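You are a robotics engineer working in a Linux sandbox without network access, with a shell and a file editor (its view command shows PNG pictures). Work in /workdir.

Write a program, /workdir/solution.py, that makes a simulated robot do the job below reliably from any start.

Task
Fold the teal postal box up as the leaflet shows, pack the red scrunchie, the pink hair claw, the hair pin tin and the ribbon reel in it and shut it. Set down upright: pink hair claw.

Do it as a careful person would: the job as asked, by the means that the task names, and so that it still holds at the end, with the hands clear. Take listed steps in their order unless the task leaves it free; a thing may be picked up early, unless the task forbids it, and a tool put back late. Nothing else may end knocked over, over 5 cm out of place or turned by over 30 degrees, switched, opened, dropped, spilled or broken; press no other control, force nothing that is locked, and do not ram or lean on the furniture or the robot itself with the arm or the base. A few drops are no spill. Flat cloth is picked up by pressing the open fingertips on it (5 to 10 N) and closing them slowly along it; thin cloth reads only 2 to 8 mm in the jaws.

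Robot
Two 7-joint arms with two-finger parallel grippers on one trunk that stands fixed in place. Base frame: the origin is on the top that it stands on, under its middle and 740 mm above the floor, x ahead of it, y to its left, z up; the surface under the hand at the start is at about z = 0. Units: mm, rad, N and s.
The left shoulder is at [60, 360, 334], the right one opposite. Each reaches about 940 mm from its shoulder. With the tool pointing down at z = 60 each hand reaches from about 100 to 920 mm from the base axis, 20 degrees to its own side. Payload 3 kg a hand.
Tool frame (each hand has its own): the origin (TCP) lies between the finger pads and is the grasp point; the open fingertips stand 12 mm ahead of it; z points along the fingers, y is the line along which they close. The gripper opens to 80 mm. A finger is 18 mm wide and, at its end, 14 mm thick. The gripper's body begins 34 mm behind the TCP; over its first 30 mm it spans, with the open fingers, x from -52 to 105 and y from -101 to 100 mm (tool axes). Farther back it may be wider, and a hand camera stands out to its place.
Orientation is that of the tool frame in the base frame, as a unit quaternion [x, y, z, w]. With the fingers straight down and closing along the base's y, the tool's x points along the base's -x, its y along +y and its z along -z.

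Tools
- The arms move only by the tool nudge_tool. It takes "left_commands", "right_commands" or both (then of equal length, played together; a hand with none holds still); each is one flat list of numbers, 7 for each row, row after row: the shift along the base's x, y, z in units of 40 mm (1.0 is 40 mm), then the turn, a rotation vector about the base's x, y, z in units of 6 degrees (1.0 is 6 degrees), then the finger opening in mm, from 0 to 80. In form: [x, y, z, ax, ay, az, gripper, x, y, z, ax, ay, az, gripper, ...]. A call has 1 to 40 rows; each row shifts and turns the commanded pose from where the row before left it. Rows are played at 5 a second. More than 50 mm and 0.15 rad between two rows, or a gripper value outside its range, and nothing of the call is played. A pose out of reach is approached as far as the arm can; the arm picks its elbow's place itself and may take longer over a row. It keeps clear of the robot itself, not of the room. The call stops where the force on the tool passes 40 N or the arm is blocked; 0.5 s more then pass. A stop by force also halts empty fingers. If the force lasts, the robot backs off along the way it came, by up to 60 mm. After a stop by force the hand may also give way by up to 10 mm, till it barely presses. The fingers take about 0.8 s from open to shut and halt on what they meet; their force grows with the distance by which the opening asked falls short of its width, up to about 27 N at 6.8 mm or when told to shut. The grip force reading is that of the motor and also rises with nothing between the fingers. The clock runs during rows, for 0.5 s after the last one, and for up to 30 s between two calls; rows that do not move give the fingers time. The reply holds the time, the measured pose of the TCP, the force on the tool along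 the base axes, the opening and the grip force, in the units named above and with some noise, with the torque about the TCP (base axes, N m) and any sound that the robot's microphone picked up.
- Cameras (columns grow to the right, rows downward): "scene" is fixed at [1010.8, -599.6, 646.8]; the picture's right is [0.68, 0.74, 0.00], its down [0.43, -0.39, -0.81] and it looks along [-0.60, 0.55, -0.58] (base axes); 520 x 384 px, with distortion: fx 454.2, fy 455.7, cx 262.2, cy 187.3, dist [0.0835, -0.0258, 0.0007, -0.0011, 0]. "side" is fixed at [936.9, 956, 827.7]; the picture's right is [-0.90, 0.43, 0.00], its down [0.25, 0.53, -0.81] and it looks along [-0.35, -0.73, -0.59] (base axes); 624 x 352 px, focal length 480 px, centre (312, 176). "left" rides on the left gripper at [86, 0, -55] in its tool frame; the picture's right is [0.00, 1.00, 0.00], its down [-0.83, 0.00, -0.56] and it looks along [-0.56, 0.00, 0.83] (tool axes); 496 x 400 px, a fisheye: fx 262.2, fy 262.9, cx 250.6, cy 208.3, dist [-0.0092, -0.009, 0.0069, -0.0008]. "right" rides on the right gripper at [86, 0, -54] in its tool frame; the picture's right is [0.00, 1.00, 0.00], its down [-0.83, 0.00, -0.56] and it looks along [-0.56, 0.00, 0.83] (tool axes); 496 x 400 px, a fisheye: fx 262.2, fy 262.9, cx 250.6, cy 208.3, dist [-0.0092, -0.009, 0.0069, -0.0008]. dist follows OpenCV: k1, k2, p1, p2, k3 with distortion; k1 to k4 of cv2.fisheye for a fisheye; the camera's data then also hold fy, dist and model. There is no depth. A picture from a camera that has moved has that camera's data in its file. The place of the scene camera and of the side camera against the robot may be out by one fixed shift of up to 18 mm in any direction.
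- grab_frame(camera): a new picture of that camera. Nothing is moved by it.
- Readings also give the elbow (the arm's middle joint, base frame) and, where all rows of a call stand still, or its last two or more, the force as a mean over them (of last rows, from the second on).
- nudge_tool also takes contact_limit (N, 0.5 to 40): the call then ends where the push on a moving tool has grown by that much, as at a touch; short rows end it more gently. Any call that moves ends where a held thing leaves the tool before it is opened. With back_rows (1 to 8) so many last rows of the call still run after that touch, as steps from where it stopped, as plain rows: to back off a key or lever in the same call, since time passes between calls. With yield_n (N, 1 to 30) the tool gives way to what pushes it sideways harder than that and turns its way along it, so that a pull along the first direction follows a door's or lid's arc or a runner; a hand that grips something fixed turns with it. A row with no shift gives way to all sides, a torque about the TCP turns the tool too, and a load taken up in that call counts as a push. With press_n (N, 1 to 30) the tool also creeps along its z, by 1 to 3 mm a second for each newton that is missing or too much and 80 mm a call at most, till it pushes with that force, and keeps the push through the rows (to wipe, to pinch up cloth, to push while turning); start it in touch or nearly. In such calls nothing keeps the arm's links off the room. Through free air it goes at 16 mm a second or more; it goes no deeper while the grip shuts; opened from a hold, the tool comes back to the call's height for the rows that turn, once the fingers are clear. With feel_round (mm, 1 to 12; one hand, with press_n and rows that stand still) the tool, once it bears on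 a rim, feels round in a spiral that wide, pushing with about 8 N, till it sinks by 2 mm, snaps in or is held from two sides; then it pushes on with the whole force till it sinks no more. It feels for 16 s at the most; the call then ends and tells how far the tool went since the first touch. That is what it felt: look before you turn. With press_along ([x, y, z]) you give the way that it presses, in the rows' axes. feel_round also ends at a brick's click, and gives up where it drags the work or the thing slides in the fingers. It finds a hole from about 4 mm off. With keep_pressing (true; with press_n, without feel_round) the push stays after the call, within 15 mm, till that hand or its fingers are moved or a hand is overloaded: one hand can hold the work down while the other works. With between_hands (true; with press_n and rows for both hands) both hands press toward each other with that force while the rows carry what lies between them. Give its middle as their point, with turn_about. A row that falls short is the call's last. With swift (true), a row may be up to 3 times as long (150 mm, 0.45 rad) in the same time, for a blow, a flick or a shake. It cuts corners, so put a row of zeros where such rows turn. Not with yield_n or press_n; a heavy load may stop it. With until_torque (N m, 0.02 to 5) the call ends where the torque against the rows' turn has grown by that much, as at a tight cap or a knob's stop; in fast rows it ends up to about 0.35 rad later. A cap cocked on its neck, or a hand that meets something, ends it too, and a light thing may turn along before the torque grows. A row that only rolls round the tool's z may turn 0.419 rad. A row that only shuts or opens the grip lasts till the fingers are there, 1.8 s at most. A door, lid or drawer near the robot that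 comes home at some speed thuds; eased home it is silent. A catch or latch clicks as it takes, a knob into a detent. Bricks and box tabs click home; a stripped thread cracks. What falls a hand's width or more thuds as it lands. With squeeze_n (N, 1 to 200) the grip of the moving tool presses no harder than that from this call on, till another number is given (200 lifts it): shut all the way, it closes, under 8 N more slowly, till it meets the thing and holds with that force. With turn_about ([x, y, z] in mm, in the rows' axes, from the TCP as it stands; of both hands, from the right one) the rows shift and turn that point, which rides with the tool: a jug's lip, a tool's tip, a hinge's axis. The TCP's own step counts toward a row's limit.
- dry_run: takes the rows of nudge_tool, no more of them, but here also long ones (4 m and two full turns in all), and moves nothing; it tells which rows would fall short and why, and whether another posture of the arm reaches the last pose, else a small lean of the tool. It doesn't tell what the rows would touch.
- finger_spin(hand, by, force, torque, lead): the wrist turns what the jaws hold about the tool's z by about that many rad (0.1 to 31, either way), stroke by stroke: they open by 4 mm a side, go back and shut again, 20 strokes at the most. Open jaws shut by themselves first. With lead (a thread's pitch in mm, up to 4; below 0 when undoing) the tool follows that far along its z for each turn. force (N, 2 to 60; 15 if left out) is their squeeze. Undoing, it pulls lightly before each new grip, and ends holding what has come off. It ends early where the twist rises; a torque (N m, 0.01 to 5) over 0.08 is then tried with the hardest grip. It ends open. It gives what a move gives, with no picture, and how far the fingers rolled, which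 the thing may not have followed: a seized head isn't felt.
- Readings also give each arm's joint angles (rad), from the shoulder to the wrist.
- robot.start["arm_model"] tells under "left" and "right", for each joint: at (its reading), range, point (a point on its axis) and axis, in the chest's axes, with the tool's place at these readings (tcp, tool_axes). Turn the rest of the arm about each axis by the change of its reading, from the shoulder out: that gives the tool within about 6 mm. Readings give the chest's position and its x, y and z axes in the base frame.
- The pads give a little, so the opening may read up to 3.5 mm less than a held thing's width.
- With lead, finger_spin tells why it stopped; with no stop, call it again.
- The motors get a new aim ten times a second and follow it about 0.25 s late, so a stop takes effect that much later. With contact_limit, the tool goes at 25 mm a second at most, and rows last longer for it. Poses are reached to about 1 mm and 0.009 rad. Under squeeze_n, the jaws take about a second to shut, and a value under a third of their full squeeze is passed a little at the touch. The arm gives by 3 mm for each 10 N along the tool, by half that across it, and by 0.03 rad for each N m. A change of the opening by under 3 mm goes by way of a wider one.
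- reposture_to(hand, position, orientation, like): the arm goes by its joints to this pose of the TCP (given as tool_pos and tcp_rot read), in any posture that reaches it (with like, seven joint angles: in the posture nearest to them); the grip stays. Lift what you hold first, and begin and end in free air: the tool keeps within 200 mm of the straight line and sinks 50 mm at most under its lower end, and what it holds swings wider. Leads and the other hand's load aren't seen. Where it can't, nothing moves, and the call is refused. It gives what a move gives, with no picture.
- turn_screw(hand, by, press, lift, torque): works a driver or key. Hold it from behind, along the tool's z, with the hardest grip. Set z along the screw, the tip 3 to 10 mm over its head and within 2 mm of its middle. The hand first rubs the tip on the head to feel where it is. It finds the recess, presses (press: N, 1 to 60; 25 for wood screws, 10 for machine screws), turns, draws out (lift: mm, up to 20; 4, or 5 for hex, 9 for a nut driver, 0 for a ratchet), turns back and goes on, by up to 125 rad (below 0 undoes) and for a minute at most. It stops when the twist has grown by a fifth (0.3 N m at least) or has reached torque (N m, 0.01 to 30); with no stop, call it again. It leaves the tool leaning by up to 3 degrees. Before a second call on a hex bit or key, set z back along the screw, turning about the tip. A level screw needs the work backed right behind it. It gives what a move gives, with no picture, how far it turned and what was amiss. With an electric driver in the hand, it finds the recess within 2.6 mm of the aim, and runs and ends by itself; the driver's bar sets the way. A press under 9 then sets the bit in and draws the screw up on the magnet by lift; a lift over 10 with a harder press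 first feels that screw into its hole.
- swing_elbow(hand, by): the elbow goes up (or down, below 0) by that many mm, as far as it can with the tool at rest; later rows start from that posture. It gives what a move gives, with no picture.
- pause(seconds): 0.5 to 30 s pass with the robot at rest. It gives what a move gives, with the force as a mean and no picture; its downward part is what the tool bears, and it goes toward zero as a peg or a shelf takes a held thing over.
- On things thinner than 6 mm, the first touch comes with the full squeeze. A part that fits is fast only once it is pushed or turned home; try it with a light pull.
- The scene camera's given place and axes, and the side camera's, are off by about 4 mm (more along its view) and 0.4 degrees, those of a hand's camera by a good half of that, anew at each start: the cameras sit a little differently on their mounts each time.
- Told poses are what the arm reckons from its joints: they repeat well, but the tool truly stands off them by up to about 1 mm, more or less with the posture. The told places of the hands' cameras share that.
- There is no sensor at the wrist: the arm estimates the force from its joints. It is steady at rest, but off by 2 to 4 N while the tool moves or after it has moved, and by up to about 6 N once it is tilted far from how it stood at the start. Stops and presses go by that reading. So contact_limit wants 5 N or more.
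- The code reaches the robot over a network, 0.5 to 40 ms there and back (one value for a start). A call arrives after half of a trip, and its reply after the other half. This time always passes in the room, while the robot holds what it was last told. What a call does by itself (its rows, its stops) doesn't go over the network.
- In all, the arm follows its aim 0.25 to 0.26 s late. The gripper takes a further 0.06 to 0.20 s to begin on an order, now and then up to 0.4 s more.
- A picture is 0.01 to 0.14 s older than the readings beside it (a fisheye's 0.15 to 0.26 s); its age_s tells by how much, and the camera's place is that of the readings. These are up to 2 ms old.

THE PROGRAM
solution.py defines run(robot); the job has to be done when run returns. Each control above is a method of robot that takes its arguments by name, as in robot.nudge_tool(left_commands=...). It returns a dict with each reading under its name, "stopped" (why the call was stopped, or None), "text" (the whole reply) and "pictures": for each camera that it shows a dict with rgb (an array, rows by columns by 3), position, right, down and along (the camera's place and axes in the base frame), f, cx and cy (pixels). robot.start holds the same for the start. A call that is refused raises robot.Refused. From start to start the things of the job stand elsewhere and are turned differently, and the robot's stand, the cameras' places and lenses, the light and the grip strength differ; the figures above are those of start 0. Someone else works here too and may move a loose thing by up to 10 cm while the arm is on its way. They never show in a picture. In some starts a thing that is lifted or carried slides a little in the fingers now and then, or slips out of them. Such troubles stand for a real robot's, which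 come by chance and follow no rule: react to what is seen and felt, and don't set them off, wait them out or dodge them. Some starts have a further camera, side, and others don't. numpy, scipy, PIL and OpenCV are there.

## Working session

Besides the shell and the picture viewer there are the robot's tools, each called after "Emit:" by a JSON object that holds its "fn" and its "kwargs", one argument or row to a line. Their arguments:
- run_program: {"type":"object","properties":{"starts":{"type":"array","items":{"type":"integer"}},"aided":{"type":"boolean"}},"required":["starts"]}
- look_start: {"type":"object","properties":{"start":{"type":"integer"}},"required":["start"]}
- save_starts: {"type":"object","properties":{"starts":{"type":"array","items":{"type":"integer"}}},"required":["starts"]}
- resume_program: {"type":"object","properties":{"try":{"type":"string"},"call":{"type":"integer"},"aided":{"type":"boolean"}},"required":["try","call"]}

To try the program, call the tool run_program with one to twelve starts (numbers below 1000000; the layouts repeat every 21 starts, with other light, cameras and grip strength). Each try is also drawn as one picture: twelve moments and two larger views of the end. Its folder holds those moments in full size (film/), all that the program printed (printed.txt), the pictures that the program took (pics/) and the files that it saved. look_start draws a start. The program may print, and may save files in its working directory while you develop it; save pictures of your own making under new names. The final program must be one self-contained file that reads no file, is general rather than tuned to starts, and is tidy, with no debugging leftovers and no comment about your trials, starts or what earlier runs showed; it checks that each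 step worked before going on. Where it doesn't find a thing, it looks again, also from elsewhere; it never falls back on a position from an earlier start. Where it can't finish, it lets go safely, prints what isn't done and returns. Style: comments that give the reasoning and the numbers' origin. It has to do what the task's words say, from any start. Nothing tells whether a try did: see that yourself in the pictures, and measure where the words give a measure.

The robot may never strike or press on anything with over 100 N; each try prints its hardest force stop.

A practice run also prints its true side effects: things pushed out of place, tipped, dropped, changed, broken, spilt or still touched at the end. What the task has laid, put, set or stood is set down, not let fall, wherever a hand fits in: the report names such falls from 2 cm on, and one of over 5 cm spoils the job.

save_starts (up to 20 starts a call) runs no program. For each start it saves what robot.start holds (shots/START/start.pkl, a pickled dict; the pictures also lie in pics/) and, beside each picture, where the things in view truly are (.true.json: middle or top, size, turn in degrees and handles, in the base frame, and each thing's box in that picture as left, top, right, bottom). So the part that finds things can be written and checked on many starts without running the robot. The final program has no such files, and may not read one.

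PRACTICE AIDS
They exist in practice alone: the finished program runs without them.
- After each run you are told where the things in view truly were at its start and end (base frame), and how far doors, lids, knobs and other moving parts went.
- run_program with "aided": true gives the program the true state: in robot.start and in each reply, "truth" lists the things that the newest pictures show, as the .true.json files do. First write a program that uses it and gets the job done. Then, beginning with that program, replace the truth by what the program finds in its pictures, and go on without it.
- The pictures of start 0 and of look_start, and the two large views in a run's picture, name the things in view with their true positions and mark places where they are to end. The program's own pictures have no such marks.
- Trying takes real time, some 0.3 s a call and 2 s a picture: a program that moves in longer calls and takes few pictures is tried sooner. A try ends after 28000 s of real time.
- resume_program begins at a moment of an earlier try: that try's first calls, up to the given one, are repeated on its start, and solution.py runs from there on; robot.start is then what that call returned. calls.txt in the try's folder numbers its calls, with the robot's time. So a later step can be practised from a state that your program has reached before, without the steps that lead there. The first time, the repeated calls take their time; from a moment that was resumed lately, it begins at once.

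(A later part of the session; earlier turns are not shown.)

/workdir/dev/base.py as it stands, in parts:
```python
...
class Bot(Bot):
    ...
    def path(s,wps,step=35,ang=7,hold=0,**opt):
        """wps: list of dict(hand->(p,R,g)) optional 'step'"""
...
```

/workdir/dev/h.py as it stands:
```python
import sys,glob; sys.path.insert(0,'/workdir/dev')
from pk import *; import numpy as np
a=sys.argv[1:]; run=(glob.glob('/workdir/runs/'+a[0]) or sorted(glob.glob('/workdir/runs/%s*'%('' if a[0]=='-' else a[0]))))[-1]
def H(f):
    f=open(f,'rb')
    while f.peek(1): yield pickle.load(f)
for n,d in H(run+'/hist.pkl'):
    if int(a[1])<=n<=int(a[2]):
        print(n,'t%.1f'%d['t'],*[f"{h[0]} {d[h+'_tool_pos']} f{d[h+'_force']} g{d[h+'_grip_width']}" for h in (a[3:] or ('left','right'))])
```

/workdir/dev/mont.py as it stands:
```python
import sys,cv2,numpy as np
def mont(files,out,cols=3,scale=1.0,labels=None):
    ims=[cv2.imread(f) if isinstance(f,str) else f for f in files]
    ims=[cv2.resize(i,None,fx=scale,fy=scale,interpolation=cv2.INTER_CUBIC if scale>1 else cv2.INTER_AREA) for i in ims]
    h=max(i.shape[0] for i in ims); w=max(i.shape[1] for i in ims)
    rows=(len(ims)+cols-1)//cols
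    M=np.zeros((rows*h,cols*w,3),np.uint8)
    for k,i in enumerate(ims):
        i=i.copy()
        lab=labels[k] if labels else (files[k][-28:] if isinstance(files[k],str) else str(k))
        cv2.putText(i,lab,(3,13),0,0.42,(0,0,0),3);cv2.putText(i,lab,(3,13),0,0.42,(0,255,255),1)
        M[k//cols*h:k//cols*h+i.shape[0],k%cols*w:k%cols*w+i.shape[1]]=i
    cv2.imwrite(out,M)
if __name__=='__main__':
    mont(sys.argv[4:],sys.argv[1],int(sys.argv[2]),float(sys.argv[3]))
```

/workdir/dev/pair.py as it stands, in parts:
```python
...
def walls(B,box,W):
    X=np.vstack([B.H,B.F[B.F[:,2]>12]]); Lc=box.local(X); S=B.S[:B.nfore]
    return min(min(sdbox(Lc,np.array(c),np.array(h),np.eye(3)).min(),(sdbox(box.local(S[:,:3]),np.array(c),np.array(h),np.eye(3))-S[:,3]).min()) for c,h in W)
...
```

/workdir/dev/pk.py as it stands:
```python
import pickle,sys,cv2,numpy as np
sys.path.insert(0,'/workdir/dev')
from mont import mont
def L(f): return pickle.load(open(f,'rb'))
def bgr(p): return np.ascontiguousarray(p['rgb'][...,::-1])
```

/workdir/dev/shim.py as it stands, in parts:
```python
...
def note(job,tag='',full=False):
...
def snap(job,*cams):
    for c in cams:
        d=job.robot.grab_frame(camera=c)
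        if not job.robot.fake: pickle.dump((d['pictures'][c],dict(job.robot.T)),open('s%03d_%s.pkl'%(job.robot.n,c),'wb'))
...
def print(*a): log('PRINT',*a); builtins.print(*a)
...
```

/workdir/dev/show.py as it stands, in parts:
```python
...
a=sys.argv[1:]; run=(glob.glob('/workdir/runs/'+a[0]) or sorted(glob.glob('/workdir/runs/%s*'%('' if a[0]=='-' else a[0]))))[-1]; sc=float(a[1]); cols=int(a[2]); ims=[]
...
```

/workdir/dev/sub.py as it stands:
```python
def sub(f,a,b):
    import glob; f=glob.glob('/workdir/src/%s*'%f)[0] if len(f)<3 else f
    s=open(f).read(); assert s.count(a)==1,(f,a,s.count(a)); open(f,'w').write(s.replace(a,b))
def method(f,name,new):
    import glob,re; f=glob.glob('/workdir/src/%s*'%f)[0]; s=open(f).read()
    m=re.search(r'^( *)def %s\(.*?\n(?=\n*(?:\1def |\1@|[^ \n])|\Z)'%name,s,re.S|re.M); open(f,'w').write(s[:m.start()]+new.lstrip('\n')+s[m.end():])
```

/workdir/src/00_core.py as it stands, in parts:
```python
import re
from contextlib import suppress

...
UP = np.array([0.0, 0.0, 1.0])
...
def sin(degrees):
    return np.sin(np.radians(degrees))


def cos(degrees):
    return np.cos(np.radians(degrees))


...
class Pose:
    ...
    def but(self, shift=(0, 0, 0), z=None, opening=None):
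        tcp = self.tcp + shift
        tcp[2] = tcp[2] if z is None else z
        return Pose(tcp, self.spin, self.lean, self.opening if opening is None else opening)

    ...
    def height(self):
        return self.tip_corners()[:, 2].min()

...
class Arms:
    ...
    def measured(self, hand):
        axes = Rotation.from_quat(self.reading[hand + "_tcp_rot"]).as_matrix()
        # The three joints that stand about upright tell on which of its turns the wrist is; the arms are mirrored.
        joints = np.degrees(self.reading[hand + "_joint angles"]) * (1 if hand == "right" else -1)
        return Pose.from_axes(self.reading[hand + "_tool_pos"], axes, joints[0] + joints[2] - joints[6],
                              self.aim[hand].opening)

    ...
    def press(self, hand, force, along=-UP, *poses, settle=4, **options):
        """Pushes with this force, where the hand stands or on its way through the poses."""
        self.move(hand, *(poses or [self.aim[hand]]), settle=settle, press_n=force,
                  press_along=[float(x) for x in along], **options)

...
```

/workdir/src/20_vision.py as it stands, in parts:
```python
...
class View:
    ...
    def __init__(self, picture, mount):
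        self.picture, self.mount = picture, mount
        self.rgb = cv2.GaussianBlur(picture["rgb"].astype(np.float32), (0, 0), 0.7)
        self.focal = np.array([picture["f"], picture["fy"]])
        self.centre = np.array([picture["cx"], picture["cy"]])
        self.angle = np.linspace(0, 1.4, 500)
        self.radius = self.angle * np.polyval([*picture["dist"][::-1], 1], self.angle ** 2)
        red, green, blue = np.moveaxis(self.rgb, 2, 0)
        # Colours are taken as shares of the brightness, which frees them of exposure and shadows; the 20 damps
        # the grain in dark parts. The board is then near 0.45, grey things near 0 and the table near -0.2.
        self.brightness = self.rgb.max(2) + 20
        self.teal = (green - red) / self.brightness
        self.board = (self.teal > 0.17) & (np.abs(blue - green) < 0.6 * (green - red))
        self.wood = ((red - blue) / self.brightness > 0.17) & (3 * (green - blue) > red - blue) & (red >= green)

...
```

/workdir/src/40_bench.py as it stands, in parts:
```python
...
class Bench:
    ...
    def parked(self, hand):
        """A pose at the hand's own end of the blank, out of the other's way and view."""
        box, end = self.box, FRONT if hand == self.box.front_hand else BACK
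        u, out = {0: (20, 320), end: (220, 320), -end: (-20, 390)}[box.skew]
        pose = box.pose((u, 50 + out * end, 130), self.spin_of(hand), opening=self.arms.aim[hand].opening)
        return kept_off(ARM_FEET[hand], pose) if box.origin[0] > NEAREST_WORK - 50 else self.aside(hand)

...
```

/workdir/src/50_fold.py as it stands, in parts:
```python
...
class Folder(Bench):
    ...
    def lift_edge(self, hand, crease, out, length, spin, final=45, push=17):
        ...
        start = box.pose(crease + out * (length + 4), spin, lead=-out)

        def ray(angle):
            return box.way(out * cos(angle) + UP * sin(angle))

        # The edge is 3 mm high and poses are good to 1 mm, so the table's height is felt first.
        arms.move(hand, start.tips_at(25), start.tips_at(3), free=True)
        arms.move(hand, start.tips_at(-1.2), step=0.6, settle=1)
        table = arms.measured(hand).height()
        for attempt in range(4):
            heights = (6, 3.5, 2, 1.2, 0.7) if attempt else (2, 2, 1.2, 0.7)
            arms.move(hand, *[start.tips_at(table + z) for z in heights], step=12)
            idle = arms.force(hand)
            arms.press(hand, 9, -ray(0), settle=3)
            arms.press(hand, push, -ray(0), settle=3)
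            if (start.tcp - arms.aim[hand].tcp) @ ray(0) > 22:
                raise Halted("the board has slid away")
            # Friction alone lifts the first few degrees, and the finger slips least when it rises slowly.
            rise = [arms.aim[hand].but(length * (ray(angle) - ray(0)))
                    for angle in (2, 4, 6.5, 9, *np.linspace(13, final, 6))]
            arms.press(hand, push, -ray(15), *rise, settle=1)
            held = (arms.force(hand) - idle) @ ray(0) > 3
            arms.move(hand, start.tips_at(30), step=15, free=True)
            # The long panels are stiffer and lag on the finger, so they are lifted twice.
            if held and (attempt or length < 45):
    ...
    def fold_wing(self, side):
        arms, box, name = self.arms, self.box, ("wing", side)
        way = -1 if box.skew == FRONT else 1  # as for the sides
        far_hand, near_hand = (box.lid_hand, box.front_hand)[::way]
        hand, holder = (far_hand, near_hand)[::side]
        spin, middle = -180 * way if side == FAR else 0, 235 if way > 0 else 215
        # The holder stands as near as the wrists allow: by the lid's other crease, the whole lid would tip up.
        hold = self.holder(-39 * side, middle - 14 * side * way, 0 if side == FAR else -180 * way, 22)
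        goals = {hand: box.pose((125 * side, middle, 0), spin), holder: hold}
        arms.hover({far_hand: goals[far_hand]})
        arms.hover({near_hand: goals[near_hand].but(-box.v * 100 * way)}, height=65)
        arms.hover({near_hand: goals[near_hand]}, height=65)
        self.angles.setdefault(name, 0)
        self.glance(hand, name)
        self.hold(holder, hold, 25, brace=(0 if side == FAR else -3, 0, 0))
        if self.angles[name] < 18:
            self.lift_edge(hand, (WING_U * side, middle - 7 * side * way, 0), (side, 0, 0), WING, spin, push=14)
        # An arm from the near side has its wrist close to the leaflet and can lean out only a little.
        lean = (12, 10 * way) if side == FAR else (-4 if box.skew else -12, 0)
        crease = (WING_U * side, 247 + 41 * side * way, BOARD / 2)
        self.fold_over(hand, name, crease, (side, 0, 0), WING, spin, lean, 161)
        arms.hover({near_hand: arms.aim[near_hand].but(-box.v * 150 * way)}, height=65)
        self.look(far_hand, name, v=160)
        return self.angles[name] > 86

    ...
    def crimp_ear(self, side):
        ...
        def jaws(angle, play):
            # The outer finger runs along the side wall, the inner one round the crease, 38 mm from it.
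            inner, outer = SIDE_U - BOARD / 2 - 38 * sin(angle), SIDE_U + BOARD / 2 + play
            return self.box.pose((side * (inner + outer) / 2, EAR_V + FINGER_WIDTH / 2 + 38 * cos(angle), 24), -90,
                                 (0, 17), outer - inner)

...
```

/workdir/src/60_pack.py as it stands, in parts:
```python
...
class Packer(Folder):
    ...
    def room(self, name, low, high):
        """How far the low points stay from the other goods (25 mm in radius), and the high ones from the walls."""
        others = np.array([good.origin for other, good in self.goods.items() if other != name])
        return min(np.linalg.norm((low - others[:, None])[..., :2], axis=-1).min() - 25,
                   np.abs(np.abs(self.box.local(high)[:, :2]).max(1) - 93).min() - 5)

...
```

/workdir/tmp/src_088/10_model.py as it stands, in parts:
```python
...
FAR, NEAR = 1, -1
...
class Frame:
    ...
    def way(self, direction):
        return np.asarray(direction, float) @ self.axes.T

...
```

```bash
cd /workdir && python3 - <<'E'
import sys; sys.path.insert(0,'dev')
from pk import *
f=open('runs/098_start51/hist.pkl','rb')
while f.peek(1):
    n,d=pickle.load(f)
    if n in(62,63): print(d['text'][:1300]); print()
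E
(python3 dev/state 098_start51 53; cat <<'E'
    job.robot.strict=False; a.holding[K]=20
    def ray(angle): return box.way(np.array([1.,0,0]) * cos(angle) + UP * sin(angle))
    s=a.aim[F]
    for angles in ((2,4),(6.5,),(9,),(13,),(19.4,),(26,)):
        rise=[a.aim[F].but(49.7*(ray(x)-ray(0))+s.tcp-a.aim[F].tcp) for x in angles]
        try: a.press(F,17,-ray(15),*rise,settle=0)
        except Halted as e: print(e)
        snap(job,'scene','right'); note(job,str(angles))
E
) > tmp/b3; sh dev/mk < tmp/b3
```

```text
t: 113.0
left_tool_pos: [444.3, 45.4, 16.7]
left_tcp_rot: [0.444, 0.887, -0.058, 0.116]
left_force: [-6.4, 2.4, 19.9]
left_mean force: [-6.52, 2.41, 19.78]
left_wrist_torque: [0.23, 0.16, 0.07]
left_grip_width: 79.7
left_grasp_force: 0.1
left_joint angles: [0.513, 0.532, 0.178, 2.487, 0.171, -0.124, -0.445]
left_elbow: [253.9, 233.9, 564.9]
right_tool_pos: [668.9, 4.5, 11.7]
right_tcp_rot: [1.0, -0.025, 0.006, -0.001]
right_force: [17.7, 5.1, -2.3]
right_mean force: [16.67, 4.76, -1.76]
right_wrist_torque: [-0.23, -0.04, 0.27]
right_grip_width: 0.0
right_grasp_force: 20.2
right_joint angles: [0.326, 0.969, 0.258, 1.47, -0.325, 0.733, -2.374]
right_elbow: [342.9, -242.0, 446.9]
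right joints allow a turn about the tool's z of: [5.061, -1.571]
chest position: [-0.0, 0.0, 334.1]
chest axes: [[1.0, 0.0, 0.0002], [0.0, 1.0, 0.0], [-0.0002, 0.0, 1.0]]
stops so far: 2, the hardest at 41 N

t: 114.7
left_tool_pos: [444.4, 45.6, 17.1]
left_tcp_rot: [0.443, 0.887, -0.057, 0.115]
left_force: [0.6, -1.1, 1.0]
left_wrist_torque: [0.16, 0.13, -0.03]
left_grip_width: 79.8
left_grasp_force: 0.1
left_joint angles: [0.513, 0.531, 0.176, 2.487, 0.171, -0.12, -0.443]
left_elbow: [253.0, 233.9, 565.9]
right_tool_pos: [669.2, 4.4, 12.4]
right_tcp_rot: [1.0, -0.025, 0.012, -0.008]
right_force: [2.6, 2.6, -1.5]
right_wrist_torque: [-0.17, 0.17, 0.06]
right_grip_width: 0.0
right_grasp_force: 0.1
right_joint angles: [0.321, 0.962, 0.262, 1.487, -0.328, 0.709, -2.372]
right_elbow: [342.9, -244.0, 448.8]
right joints allow a turn about the tool's z of: [5.061, -1.571]
chest position: [0.1, 0.0, 334.1]
chest axes: [[1.0, 0.0, 0.0], [0.0, 1.0, 0.0], [0.0, 0.0, 1.0]]
stops so far: 3, the hardest at 44 N
stopped in row 6 (right hand): the force on the tool passed its limit at 44 N (the readings are from after the stop); the commanded pose is now the measured one
```

Emit:
{"fn": "resume_program", "kwargs": {
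  "try": "098_start51",
  "call": 62,
  "aided": true
}}

```text
start 51: the program ran to its end; ended at 122 s after 20 calls; force stops 4, the hardest at 44 N; side effects: post box is still touched; post box left side is still touched; picture: runs/099_start51/film.png
truly, at the start (base frame, mm): teal postal box middle [480.0, 69.0, 2.0], turned -8.0 degrees; red scrunchie middle [498.0, -255.0, 14.0], its own corners [[520.0, -272.0, 14.0], [518.0, -236.0, 13.0], [474.0, -237.0, 13.0], [475.0, -271.0, 14.0]], 72% lying open; teal postal box inside top [480.0, 70.0, 3.0], turned -8.0 degrees; pink hair claw middle [496.0, -337.0, 19.0], turned 89.0 degrees; hair pin tin middle [406.0, -335.0, 14.0], turned 89.0 degrees; ribbon reel middle [408.0, -253.0, 15.0], turned 89.0 degrees; order tray middle [452.0, -295.0, 6.0], turned 89.0 degrees; teal postal box right side middle [595.0, 53.0, 2.0], turned to 0.0 degrees (shut 90.0, open 0.0); teal postal box right back ear middle [611.0, 172.0, 2.0], turned to 0.0 degrees (shut 90.0, open 0.0); teal postal box right front ear middle [578.0, -69.0, 2.0], turned to -0.0 degrees (shut 90.0, open 0.0); teal postal box back wall middle [496.0, 189.0, 2.0], turned to -0.0 degrees (shut 90.0, open 0.0); teal postal box front wall middle [463.0, -52.0, 2.0], turned to -0.0 degrees (shut 90.0, open 0.0); teal postal box wall top middle [460.0, -79.0, 2.0], turned to -0.0 degrees (shut 90.0, open 0.0); teal postal box right lid wing middle [618.0, 292.0, 2.0], turned to 0.0 degrees (shut 90.0, open 0.0); teal postal box inner wall middle [456.0, -106.0, 2.0], turned to 0.0 degrees (shut 90.0, open 0.0); teal postal box left side middle [365.0, 84.0, 2.0], turned to 0.0 degrees (shut 90.0, open 0.0)
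truly, at the end (base frame, mm): teal postal box middle [516.0, 30.0, 2.0], turned -4.0 degrees; red scrunchie middle [498.0, -255.0, 14.0], its own corners [[520.0, -272.0, 14.0], [518.0, -236.0, 13.0], [474.0, -237.0, 13.0], [475.0, -271.0, 14.0]], 72% lying open; teal postal box inside top [516.0, 32.0, 3.0], turned -4.0 degrees; pink hair claw middle [496.0, -337.0, 19.0], turned 89.0 degrees; hair pin tin middle [406.0, -335.0, 14.0], turned 89.0 degrees; ribbon reel middle [408.0, -253.0, 15.0], turned 89.0 degrees; teal postal box right side middle [632.0, 21.0, 2.0], turned to 0.0 degrees (shut 90.0, open 0.0); teal postal box left side middle [400.0, 39.0, 2.0], turned to 0.0 degrees (shut 90.0, open 0.0); teal postal box right front ear middle [623.0, -101.0, 2.0], turned to 0.1 degrees (shut 90.0, open 0.0); teal postal box left back ear middle [409.0, 159.0, 2.0], turned to 0.5 degrees (shut 90.0, open 0.0); teal postal box back wall middle [525.0, 151.0, 2.0], turned to 0.0 degrees (shut 90.0, open 0.0); teal postal box right back ear middle [641.0, 142.0, 2.0], turned to 0.0 degrees (shut 90.0, open 0.0); teal postal box left front ear middle [391.0, -84.0, 2.0], turned to 0.1 degrees (shut 90.0, open 0.0); teal postal box front wall middle [507.0, -91.0, 2.0], turned to 0.0 degrees (shut 90.0, open 0.0); teal postal box wall top middle [505.0, -119.0, 2.0], turned to -0.0 degrees (shut 90.0, open 0.0); teal postal box inner wall middle [503.0, -146.0, 2.0], turned to -0.0 degrees (shut 90.0, open 0.0)
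truly, parts that move: teal postal box right side turns from 90 (shut) to 0 (open) degrees: 0 at the start, 0 to 5.8 on the way, 0 at the end; teal postal box right back ear turns from 90 (shut) to 0 (open) degrees: 0 at the start, 0 to 0 on the way, 0 at the end; teal postal box right front ear turns from 90 (shut) to 0 (open) degrees: -0 at the start, -0 to 0.1 on the way, 0.1 at the end; teal postal box back wall turns from 90 (shut) to 0 (open) degrees: -0 at the start, -0 to 0.5 on the way, 0 at the end; teal postal box front wall turns from 90 (shut) to 0 (open) degrees: -0 at the start, -0 to 0.1 on the way, 0 at the end; teal postal box wall top turns from 90 (shut) to 0 (open) degrees: -0 at the start, -0 to -0 on the way, -0 at the end; teal postal box right lid wing turns from 90 (shut) to 0 (open) degrees: 0 at the start, 0 to 0.3 on the way, 0.3 at the end; teal postal box inner wall turns from 90 (shut) to 0 (open) degrees: 0 at the start, 0 to 0 on the way, -0 at the end
stopped in row 1 (right hand): the force on the tool passed its limit at 40 N (the readings are from after the stop); the commanded pose is now the measured one
stopped in row 1 (right hand): the force on the tool passed its limit at 44 N (the readings are from after the stop); the commanded pose is now the measured one
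```

```bash
cd /workdir && cut -c1-190 runs/099*/log.txt
```

```text
#3 t114 (2, 4) box 521 29 -3.7  |F 149 -15 -0.2 f 20 8 -8 g0 |K -76 9 5.2 f -6 2 20 g80
  STOP 4 stopped in row 1 (right hand): the force on the tool passed its limit at 40 N 
PRINT stopped in row 1 (right hand): the force on the tool passed its limit at 40 N (the readings are from after the stop); the commanded pose is now the measured one
#6 t115 (6.5,) box 521 29 -3.5  |F 150 -15 -0.1 f 2 3 -1 g0 |K -75 9 5.6 f -2 1 5 g80
#10 t118 (9,) box 521 29 -3.5  |F 150 -16 0.2 f 24 9 -19 g0 |K -75 9 5.2 f -5 2 20 g80
  STOP 11 stopped in row 1 (right hand): the force on the tool passed its limit at 44 N 
PRINT stopped in row 1 (right hand): the force on the tool passed its limit at 44 N (the readings are from after the stop); the commanded pose is now the measured one
#13 t118 (13,) box 520 29 -3.7  |F 151 -16 1.1 f 1 1 0 g0 |K -75 9 5.6 f 0 -2 0 g80
#17 t121 (19.4,) box 516 30 -4.3  |F 146 -14 14.7 f 0 2 -1 g0 |K -71 8 5.3 f -6 1 21 g80
#20 t122 (26,) box 516 30 -4.3  |F 142 -12 20.7 f -1 1 1 g0 |K -71 8 5.3 f -6 1 21 g80
```

```bash
cd /workdir && cat dev/show.py | head -20; ls runs/099_start51/pics | head -30; python3 - <<'E'
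from PIL import Image
import glob
F=sorted(glob.glob('runs/099_start51/pics/*.png')); print(F)
S=[f for f in F if 'scene' in f]; R=[f for f in F if 'right' in f]
im=Image.new('RGB',(1500,800))
im.paste(Image.open(S[2]).crop((220,80,420,280)).resize((700,700),Image.LANCZOS),(0,0)); im.paste(Image.open(R[2]).resize((794,640),Image.LANCZOS),(700,0)); im.save('tmp/a.png')
E
```

```text
import sys,glob; sys.path.insert(0,'/workdir/dev')
from pk import *; import cv2,numpy as np
# show.py [run] scale cols pattern... (pkl snaps or film frames)
a=sys.argv[1:]; run=(glob.glob('/workdir/runs/'+a[0]) or sorted(glob.glob('/workdir/runs/%s*'%('' if a[0]=='-' else a[0]))))[-1]; sc=float(a[1]); cols=int(a[2]); ims=[]
for p in a[3:]:
    crop=None
    if ':' in p: p,c=p.split(':'); crop=[int(x) for x in c.split(',')]
    for f in sorted(glob.glob(f'{run}/{p}')):
        im=np.ascontiguousarray(L(f)[0]['rgb'][:,:,::-1]) if f.endswith('pkl') else cv2.imread(f)
        if crop: im=im[crop[1]:crop[3],crop[0]:crop[2]]
        im=cv2.resize(im,None,fx=sc,fy=sc,interpolation=cv2.INTER_CUBIC if sc>1 else cv2.INTER_AREA); cv2.putText(im,f.split('/')[-1][:-4],(3,12),0,0.45,(0,255,255),1); ims.append(im)
h=max(i.shape[0] for i in ims); w=max(i.shape[1] for i in ims); out=np.zeros((h*-(-len(ims)//cols),w*min(cols,len(ims)),3),np.uint8)
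for k,i in enumerate(ims): out[k//cols*h:k//cols*h+i.shape[0],k%cols*w:k%cols*w+i.shape[1]]=i
cv2.imwrite('/workdir/tmp/a.png',out); print(out.shape)
082_scene.json
082_scene.png
083_right.json
083_right.png
085_scene.json
085_scene.png
086_right.json
086_right.png
089_scene.json
089_scene.png
090_right.json
090_right.png
092_scene.json
092_scene.png
093_right.json
093_right.png
096_scene.json
096_scene.png
097_right.json
097_right.png
099_scene.json
099_scene.png
100_right.json
100_right.png
['runs/099_start51/pics/082_scene.png', 'runs/099_start51/pics/083_right.png', 'runs/099_start51/pics/085_scene.png', 'runs/099_start51/pics/086_right.png', 'runs/099_start51/pics/089_scene.png', 'runs/099_start51/pics/090_right.png', 'runs/099_start51/pics/092_scene.png', 'runs/099_start51/pics/093_right.png', 'runs/099_start51/pics/096_scene.png', 'runs/099_start51/pics/097_right.png', 'runs/099_start51/pics/099_scene.png', 'runs/099_start51/pics/100_right.png']
```

View /workdir/tmp/a.png

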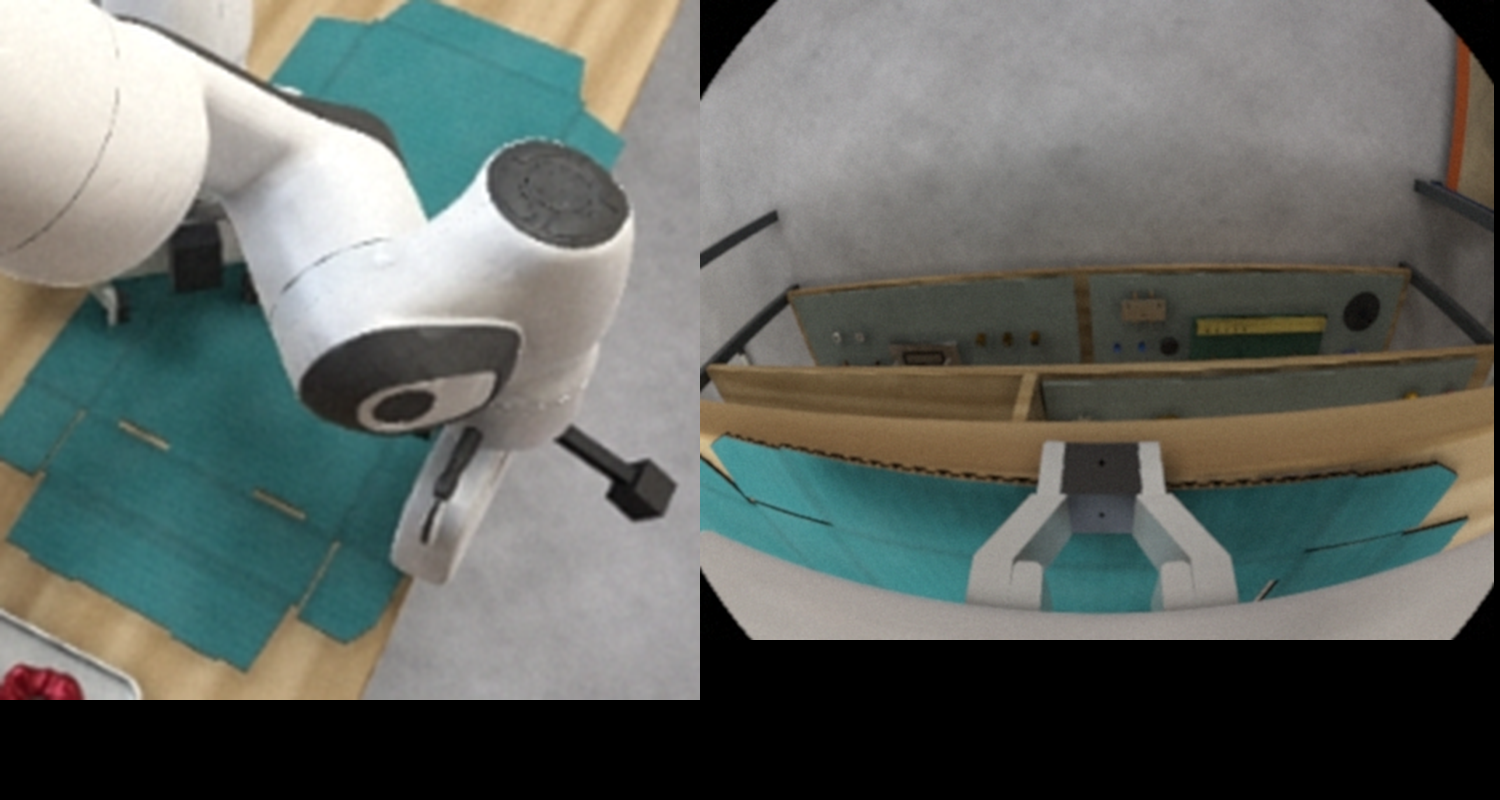

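```bash
cd /workdir && python3 - <<'E'
import sys,glob; sys.path.insert(0,'dev')
from pk import *
for r in sorted(glob.glob('runs/09[38]_*')):
    f=open(r+'/hist.pkl','rb'); H=[]
    while f.peek(1): H.append(pickle.load(f))
    o=[]
    for i in range(2,len(H)-4):
        for h in('left','right'):
            z=[H[i+k][1][h+'_tool_pos'][2]-12 for k in(-2,-1,0,1,3)]
            if z[0]>50 and 1<z[1]<6 and z[2]<1.5 and H[i][1][h+'_grip_width']<2:
                o.append('%s%d %.1f/%.1f(%.0f)/%.1f'%(h[0],H[i][0],z[1],z[2],H[i][1][h+'_force'][2]-H[i-1][1][h+'_force'][2],z[4]))
    print(r[5:],'  '.join(o[:9]))
E
```

```text
093_start43 r39 3.0/0.4(2)/3.7  l67 2.9/0.3(5)/0.9  r128 2.8/0.6(5)/1.5  r189 3.3/0.4(4)/0.9  l219 3.5/0.0(-0)/4.0  l249 3.2/0.2(3)/1.5
093_start44 l56 3.8/0.5(8)/2.9  r84 2.9/-0.1(4)/0.3  l145 3.3/0.5(5)/0.8  l205 3.5/0.6(3)/1.2  r235 3.1/-0.1(0)/3.9  r264 3.3/-0.2(3)/1.2
093_start45 r39 4.3/-2.1(-0)/-0.2  l67 3.0/0.5(5)/0.9  r128 3.5/0.5(6)/1.2  r184 3.3/0.4(4)/0.5  l214 3.9/-1.3(-1)/-0.4  l233 3.2/-1.7(1)/-0.8  l252 3.4/-1.8(0)/-1.3  l276 2.7/0.4(4)/1.8
093_start50 r32 4.0/1.1(7)/1.5  l60 2.6/0.4(2)/1.6  r121 3.1/0.8(4)/2.4  l175 3.2/0.6(4)/0.7  r205 3.2/1.2(3)/3.0  l234 3.9/0.5(4)/2.7
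093_start6 l63 3.8/0.0(2)/1.6  r91 3.0/-0.1(2)/0.5  r113 2.9/0.0(3)/-0.1  l178 3.6/-0.1(5)/0.5  l238 3.1/-0.2(1)/0.1  r268 2.9/-0.2(0)/3.5  r297 2.6/0.2(-1)/0.0
093_start61 l44 3.1/-1.0(1)/0.3  r72 3.5/0.2(6)/0.3  r134 3.6/0.0(2)/2.0  r189 3.1/-0.1(2)/0.6  l220 3.5/-1.4(-0)/-0.1  l244 2.7/0.4(5)/0.6
098_start46 r33 4.8/-2.4(1)/-0.6  l69 3.5/0.6(6)/0.8  l94 3.0/0.5(5)/0.8  r157 3.7/0.4(2)/1.4  r216 3.5/0.3(2)/0.5  l246 3.9/0.7(4)/3.4  l275 3.7/0.3(1)/1.9
098_start47 r32 3.6/-1.2(2)/1.7  l60 2.8/0.4(1)/0.8  r121 2.5/0.4(-2)/2.5  r180 3.4/0.2(7)/0.4  l237 3.3/0.7(4)/3.5  l267 3.1/0.5(6)/1.7
098_start48 l63 3.5/-0.6(3)/2.2  r91 3.1/0.0(2)/0.8  l153 3.0/-0.1(0)/1.2  l215 3.5/-0.2(2)/0.1  r246 3.5/0.0(3)/3.1  r275 2.8/-0.1(2)/1.2
098_start49 l56 3.0/0.5(2)/5.2  r84 2.8/0.6(3)/1.0  l146 3.0/0.4(2)/1.7  l210 3.7/0.6(3)/1.4  r241 3.6/0.4(4)/3.8  r270 3.4/0.2(5)/0.5
098_start51 r42 4.5/-2.7(-0)/-1.0  r59 3.6/-1.3(1)/-0.3  r76 4.1/-2.2(-1)/-2.4  r93 4.3/-1.9(-1)/-1.7  r110 3.0/-0.7(0)/0.3  r127 3.2/-1.4(0)/-0.3  r145 3.7/-1.5(1)/-0.5  r162 3.7/-1.5(-1)/-0.5
098_start54 r32 3.3/0.3(4)/2.9  l60 3.2/0.3(5)/0.7  r121 3.1/0.3(2)/1.2  r180 3.1/0.2(4)/0.4  l210 3.4/-1.5(0)/-1.2  l244 2.6/-1.5(0)/-1.6  l279 4.1/-1.9(0)/-1.3  l313 3.7/-1.7(-0)/-1.3  l332 3.1/-0.5(1)/2.2
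098_start57 r39 3.4/-1.1(0)/0.0  l75 2.5/0.5(1)/0.9  r138 3.6/0.4(5)/1.1  r198 3.6/0.4(3)/1.2  l229 3.5/-0.7(1)/1.5  l253 3.0/0.5(2)/1.8
098_start59 r46 3.4/-1.5(-0)/0.5  l74 3.5/0.2(6)/0.2  r139 3.0/0.0(2)/2.0  r199 3.0/-0.2(2)/0.4  l257 3.3/0.3(3)/2.9  l286 2.9/0.3(4)/1.3
098_start60 l56 2.7/0.3(3)/3.6  r84 3.0/0.3(2)/0.5  l146 3.6/0.4(6)/0.1  l210 3.4/0.2(7)/0.6  r241 3.7/0.4(2)/4.3  r270 3.3/0.2(6)/1.1
098_start62 l67 3.2/0.3(4)/3.0  r95 3.2/0.4(3)/0.9  l159 3.1/0.2(3)/1.5  l217 3.3/0.2(4)/0.3  r243 3.3/0.4(4)/3.0  r272 2.6/0.4(2)/2.4
```

```bash
cd /workdir && python3 - <<'E'
import sys; sys.path.insert(0,'dev')
from sub import *
sub('50','''        table = arms.measured(hand).height()
''','''        table = arms.measured(hand).height()
        if table < -0.4:
            # The fingers have come down beside the table. To pass over its edge, they aim higher by their error.
            table = 0.6 + arms.aim[hand].height() - table
''')
E
grep -n "" runs/098_start46/log.txt | cut -c1-170 | sed -n 1,24p; python3 dev/h.py 098_start46 66 81; grep -n "" runs/098_start59/log.txt | cut -c1-150 | sed -n '1,6p;22,30p'
```

```text
1:  cal [527.9  62.2   0. ] 4.9 1.00 1.00 1.00 0.99 [ 0.6  0.6 -3.3  0.1  0.2 -0. ] [ 1.8  2.1  0.6 -0.3 -0.1 -0. ]
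2:#13 t23 look:bring_blank 1.00 box 522 72 0.4 err 1.8 1.3 -0.0  
3:  elbow 25 right [0.1 0.5 0.8] [ 0.7  0.3  0.2 -0.3] 1.8s
4:  cal [521.   70.8   0. ] 0.5 1.00 1.00 1.00 0.99 1.00 1.00 [ 0.6  1.6 -1.9 -0.1  0.2  0.1] [ 1.6  1.7  0.4 -0.2  0.  -0. ]
5:#28 t54 glance:raise_side 0.99 box 520 69 0.5 err 0.1 -1.3 0.2 side 0/0 
6:  STOP 42 stopped in row 5 (right hand): the force on the tool passed its limit at 40 N 
7:PRINT raising the far side: stopped in row 5 (right hand): the force on the tool passed its limit at 40 N (the readings are from after the stop); the commanded pose is 
8:#47 t85 look:insist 0.96 box 520 70 0.0 err 1.5 0.1 0.3  
9:#50 t92 glance:raise_side 1.00 box 519 69 0.1 err 0.5 -0.3 0.4 side 21/21 
10:#60 t120 look:raise_side 0.97 box 520 70 -0.1 err 1.3 0.2 0.2 side 81/81 
11:#64 t130 glance:raise_side 0.93 box 521 69 -0.3 err 2.1 -0.9 -0.0 side 0/0 
12:  STOP 72 stopped in row 3 (right hand): the force on the tool passed its limit at 40 N 
13:  TXT 75 left hand out of reach, approached as far as the arm can: row 10 (row 10: the arm would meet the robot's body; short by 2.0 mm and 0.0 rad)
14:  STOP 79 stopped in row 4 (right hand): the force on the tool passed its limit at 40 N 
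15:PRINT raising the near side: stopped in row 4 (right hand): the force on the tool passed its limit at 40 N (the readings are from after the stop); the commanded pose i
16:  TXT 80 left hand out of reach, approached as far as the arm can: row 9 (row 9: the arm would meet the other arm; short by 7.0 mm and 0.0 rad)
17:#84 t162 look:insist 1.00 box 542 71 -1.9 err 1.2 0.1 0.3  
18:#89 t172 glance:raise_side 0.99 box 543 71 -2.2 err 2.2 0.8 0.1 side 4/4 
19:  TXT 103 left hand out of reach, approached as far as the arm can: row 11 (row 11: the arm would meet the robot's body; short by 0.0 mm and 0.0 rad)
20:#106 t197 glance:raise_side 0.99 box 547 73 -2.9 err 2.1 2.2 0.0 side 31/29 
21:#113 t220 look:raise_side 1.00 box 545 72 -3.5 err 1.2 0.6 0.2 side 82/83 
22:#116 t226 glance:fold_ears 0.98 box 543 72 -3.2 err -0.2 0.2 0.2  
23:#129 t265 look:fold_ears 0.97 box 544 72 -3.9 err 1.5 0.6 0.0 ear 84/78 ear 84/79 
24:#132 t271 glance:fold_ears 0.89 box 543 70 -4.3 err 0.4 -1.9 -0.3  
66 t132.6 l [389.8, 79.9, 96.5] f[1.6, 0.0, -0.8] g0.0 r [578.1, 40.2, 16.3] f[-0.6, 0.4, 7.7] g80.0
67 t134.5 l [389.8, 79.9, 96.6] f[1.4, -0.1, -1.0] g0.0 r [578.1, 40.3, 16.0] f[3.4, 0.1, 19.2] g80.0
68 t135.6 l [366.8, 79.8, 15.5] f[0.4, 2.5, -1.0] g0.0 r [578.0, 40.3, 16.0] f[2.8, 0.1, 19.2] g80.0
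69 t137.9 l [366.7, 80.2, 12.6] f[-0.2, 4.2, 5.1] g0.0 r [578.0, 40.3, 16.0] f[2.7, 0.1, 19.4] g80.0
70 t139.2 l [366.9, 80.1, 13.7] f[1.0, 2.5, -0.4] g0.0 r [578.0, 40.3, 16.0] f[2.5, 0.1, 19.6] g80.0
71 t140.5 l [370.5, 80.9, 12.7] f[-8.7, 3.3, 0.0] g0.0 r [578.3, 40.4, 16.0] f[3.1, 1.1, 19.3] g80.0
72 t141.5 l [371.4, 81.3, 12.8] f[-0.8, 1.7, -1.6] g0.0 r [579.1, 40.6, 16.5] f[0.2, 2.5, 3.7] g80.0
73 t143.4 l [371.5, 81.1, 12.9] f[-1.3, 2.0, -1.5] g0.0 r [580.1, 41.0, 16.0] f[-4.7, -2.2, 21.2] g80.0
74 t144.4 l [377.1, 80.5, 13.1] f[-5.5, 2.3, -0.3] g0.0 r [581.8, 41.8, 16.2] f[0.4, 2.1, 17.9] g80.0
75 t147.1 l [401.3, 80.8, 43.3] f[-0.1, 0.1, -0.1] g0.0 r [584.0, 40.3, 16.4] f[5.9, -1.1, 15.6] g80.0
76 t148.2 l [366.9, 79.4, 42.7] f[0.3, 1.2, -0.5] g0.0 r [583.9, 40.4, 16.4] f[6.4, -0.4, 15.0] g80.0
77 t150.1 l [366.4, 79.2, 13.1] f[0.9, 0.5, -0.4] g0.0 r [583.7, 40.4, 16.4] f[6.3, -0.7, 15.1] g80.0
78 t151.4 l [379.1, 79.1, 13.3] f[-0.2, 1.1, -1.2] g0.0 r [583.7, 40.5, 16.4] f[6.1, -0.7, 15.6] g80.0
79 t152.7 l [389.5, 79.3, 12.9] f[0.7, 1.9, 0.3] g0.0 r [584.1, 40.8, 16.6] f[1.1, 2.3, 2.8] g80.0
80 t155.0 l [389.7, 79.8, 104.0] f[-0.8, 0.9, -2.3] g14.1 r [584.2, 40.6, 16.7] f[1.4, 2.4, 2.8] g80.0
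81 t157.3 l [389.7, 79.7, 103.8] f[-0.9, 0.8, -2.5] g14.1 r [583.4, 39.8, 112.4] f[1.1, 2.6, 2.2] g80.0
1:  cal [460.9  63.2   0. ] 350.0 0.95 0.99 0.98 0.68 [ 0.3 -0.7 -5.5  0.   0.1 -0.1] [-1.  -1.  -0.6  0.  -0.1 -0.4]
2:#13 t23 look:bring_blank 0.75 box 502 65 -0.9 err 1.2 7.7 -0.3  
3:#20 t35 look:bring_blank 0.92 box 520 58 4.2 err 1.6 3.7 0.3  
4:#27 t46 look:bring_blank 0.92 box 524 61 5.0 err 0.1 4.5 0.1  
5:  cal [523.8  57.4   0. ] 364.7 0.97 1.00 0.99 1.00 1.00 1.00 [-0.2  0.7 -2.4  0.1 -0.   0.2] [-0.9 -1.7  1.5  0.1  0.  -0.2]
6:#41 t76 glance:raise_side 0.94 box 525 55 4.7 err 0.2 -1.3 -0.2 side 0/0 
22:#194 t412 glance:fold_wing 0.92 box 537 -15 6.2 err -0.7 1.2 -0.0 wing 0/0 
23:#211 t437 glance:fold_over 0.89 box 543 -14 6.1 err 1.0 1.3 0.1 wing 29/29 
24:  STOP 215 stopped in row 3 (left hand): the force on the tool passed its limit at 40 N 
25:  elbow 222 left [-0.4 -0.1  0.9] [-0.1 -0.1  0.6 -0.1] 1.4s
26:#223 t468 look:fold_wing 0.87 box 555 -18 2.9 err -0.5 -0.1 -0.1 wing 65/65 
27:#227 t476 glance:fold_wing 0.81 box 554 -16 2.7 err -0.4 1.7 -0.4 wing 64/65 
28:#231 t481 glance:fold_over 0.87 box 556 -17 2.9 err 0.4 0.6 -0.1 wing 43/65 
29:#240 t509 look:fold_wing 0.87 box 557 -19 3.1 err -0.3 -0.3 -0.0 wing 96/96 
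30:#248 t529 look:tow 0.89 box 538 -17 6.2 err 0.1 -1.2 -0.0  
```

```bash
cd /workdir && python3 - <<'E'
import sys; sys.path.insert(0,'dev')
from sub import *
sub('00','''import re
from contextlib''','''"""Folds the postal box as its leaflet shows, packs the four goods in it and shuts it.

Everything is found with the two hand cameras: the box by fitting a model of its panels to the edges of the teal
board, the goods by their colours and shapes. One hand holds the board while the other folds. Each step ends with a
look or a feel, and is tried again if it has not worked. Lengths are in mm, angles in degrees, forces in N.
"""
import re
from contextlib''')
sub('20','''        self.wood = (''','''        # Wood is a warm colour; asking for green well above blue leaves out the red and pink goods.
        self.wood = (''')
sub('40','''        u, out = {0: (20, 320)''','''        # Askew, the arm on the near side waits across the box, since its own end lies under its shoulder; the
        # other arm then needs 70 mm more to stay clear of it.
        u, out = {0: (20, 320)''')
sub('50','''            if (start.tcp - arms.aim[hand].tcp) @ ray(0) > 22:
''','''            if (start.tcp - arms.aim[hand].tcp) @ ray(0) > 22:  # twice the gap and the arms' give together
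''')
sub('50','''        spin, middle = -180 * way if side == FAR else 0, 235 if way > 0 else 215
''','''        spin = -180 * way if side == FAR else 0
        middle = 235 if way > 0 else 215  # of the wing, or short of it where the lid lies at the end of the arms' reach
''')
sub('50','''            # The outer finger runs along the side wall, the inner one round the crease, 38 mm from it.
''','''            # The outer finger runs along the side wall, the inner one round the crease, 38 mm from it. The lean
            # keeps the wrist off the hand that holds the front wall.
''')
sub('60','''        """How far the low points stay from the other goods (25 mm in radius), and the high ones from the walls."""''',
'''        """How far the low points stay from the other goods (25 mm in radius), and the high ones from the walls,
        which all stand within 5 mm of a square 186 mm across."""''')
E
sh dev/mk < tmp/body; awk 'length>120' src/*.py | wc -l
```

```text
9
```

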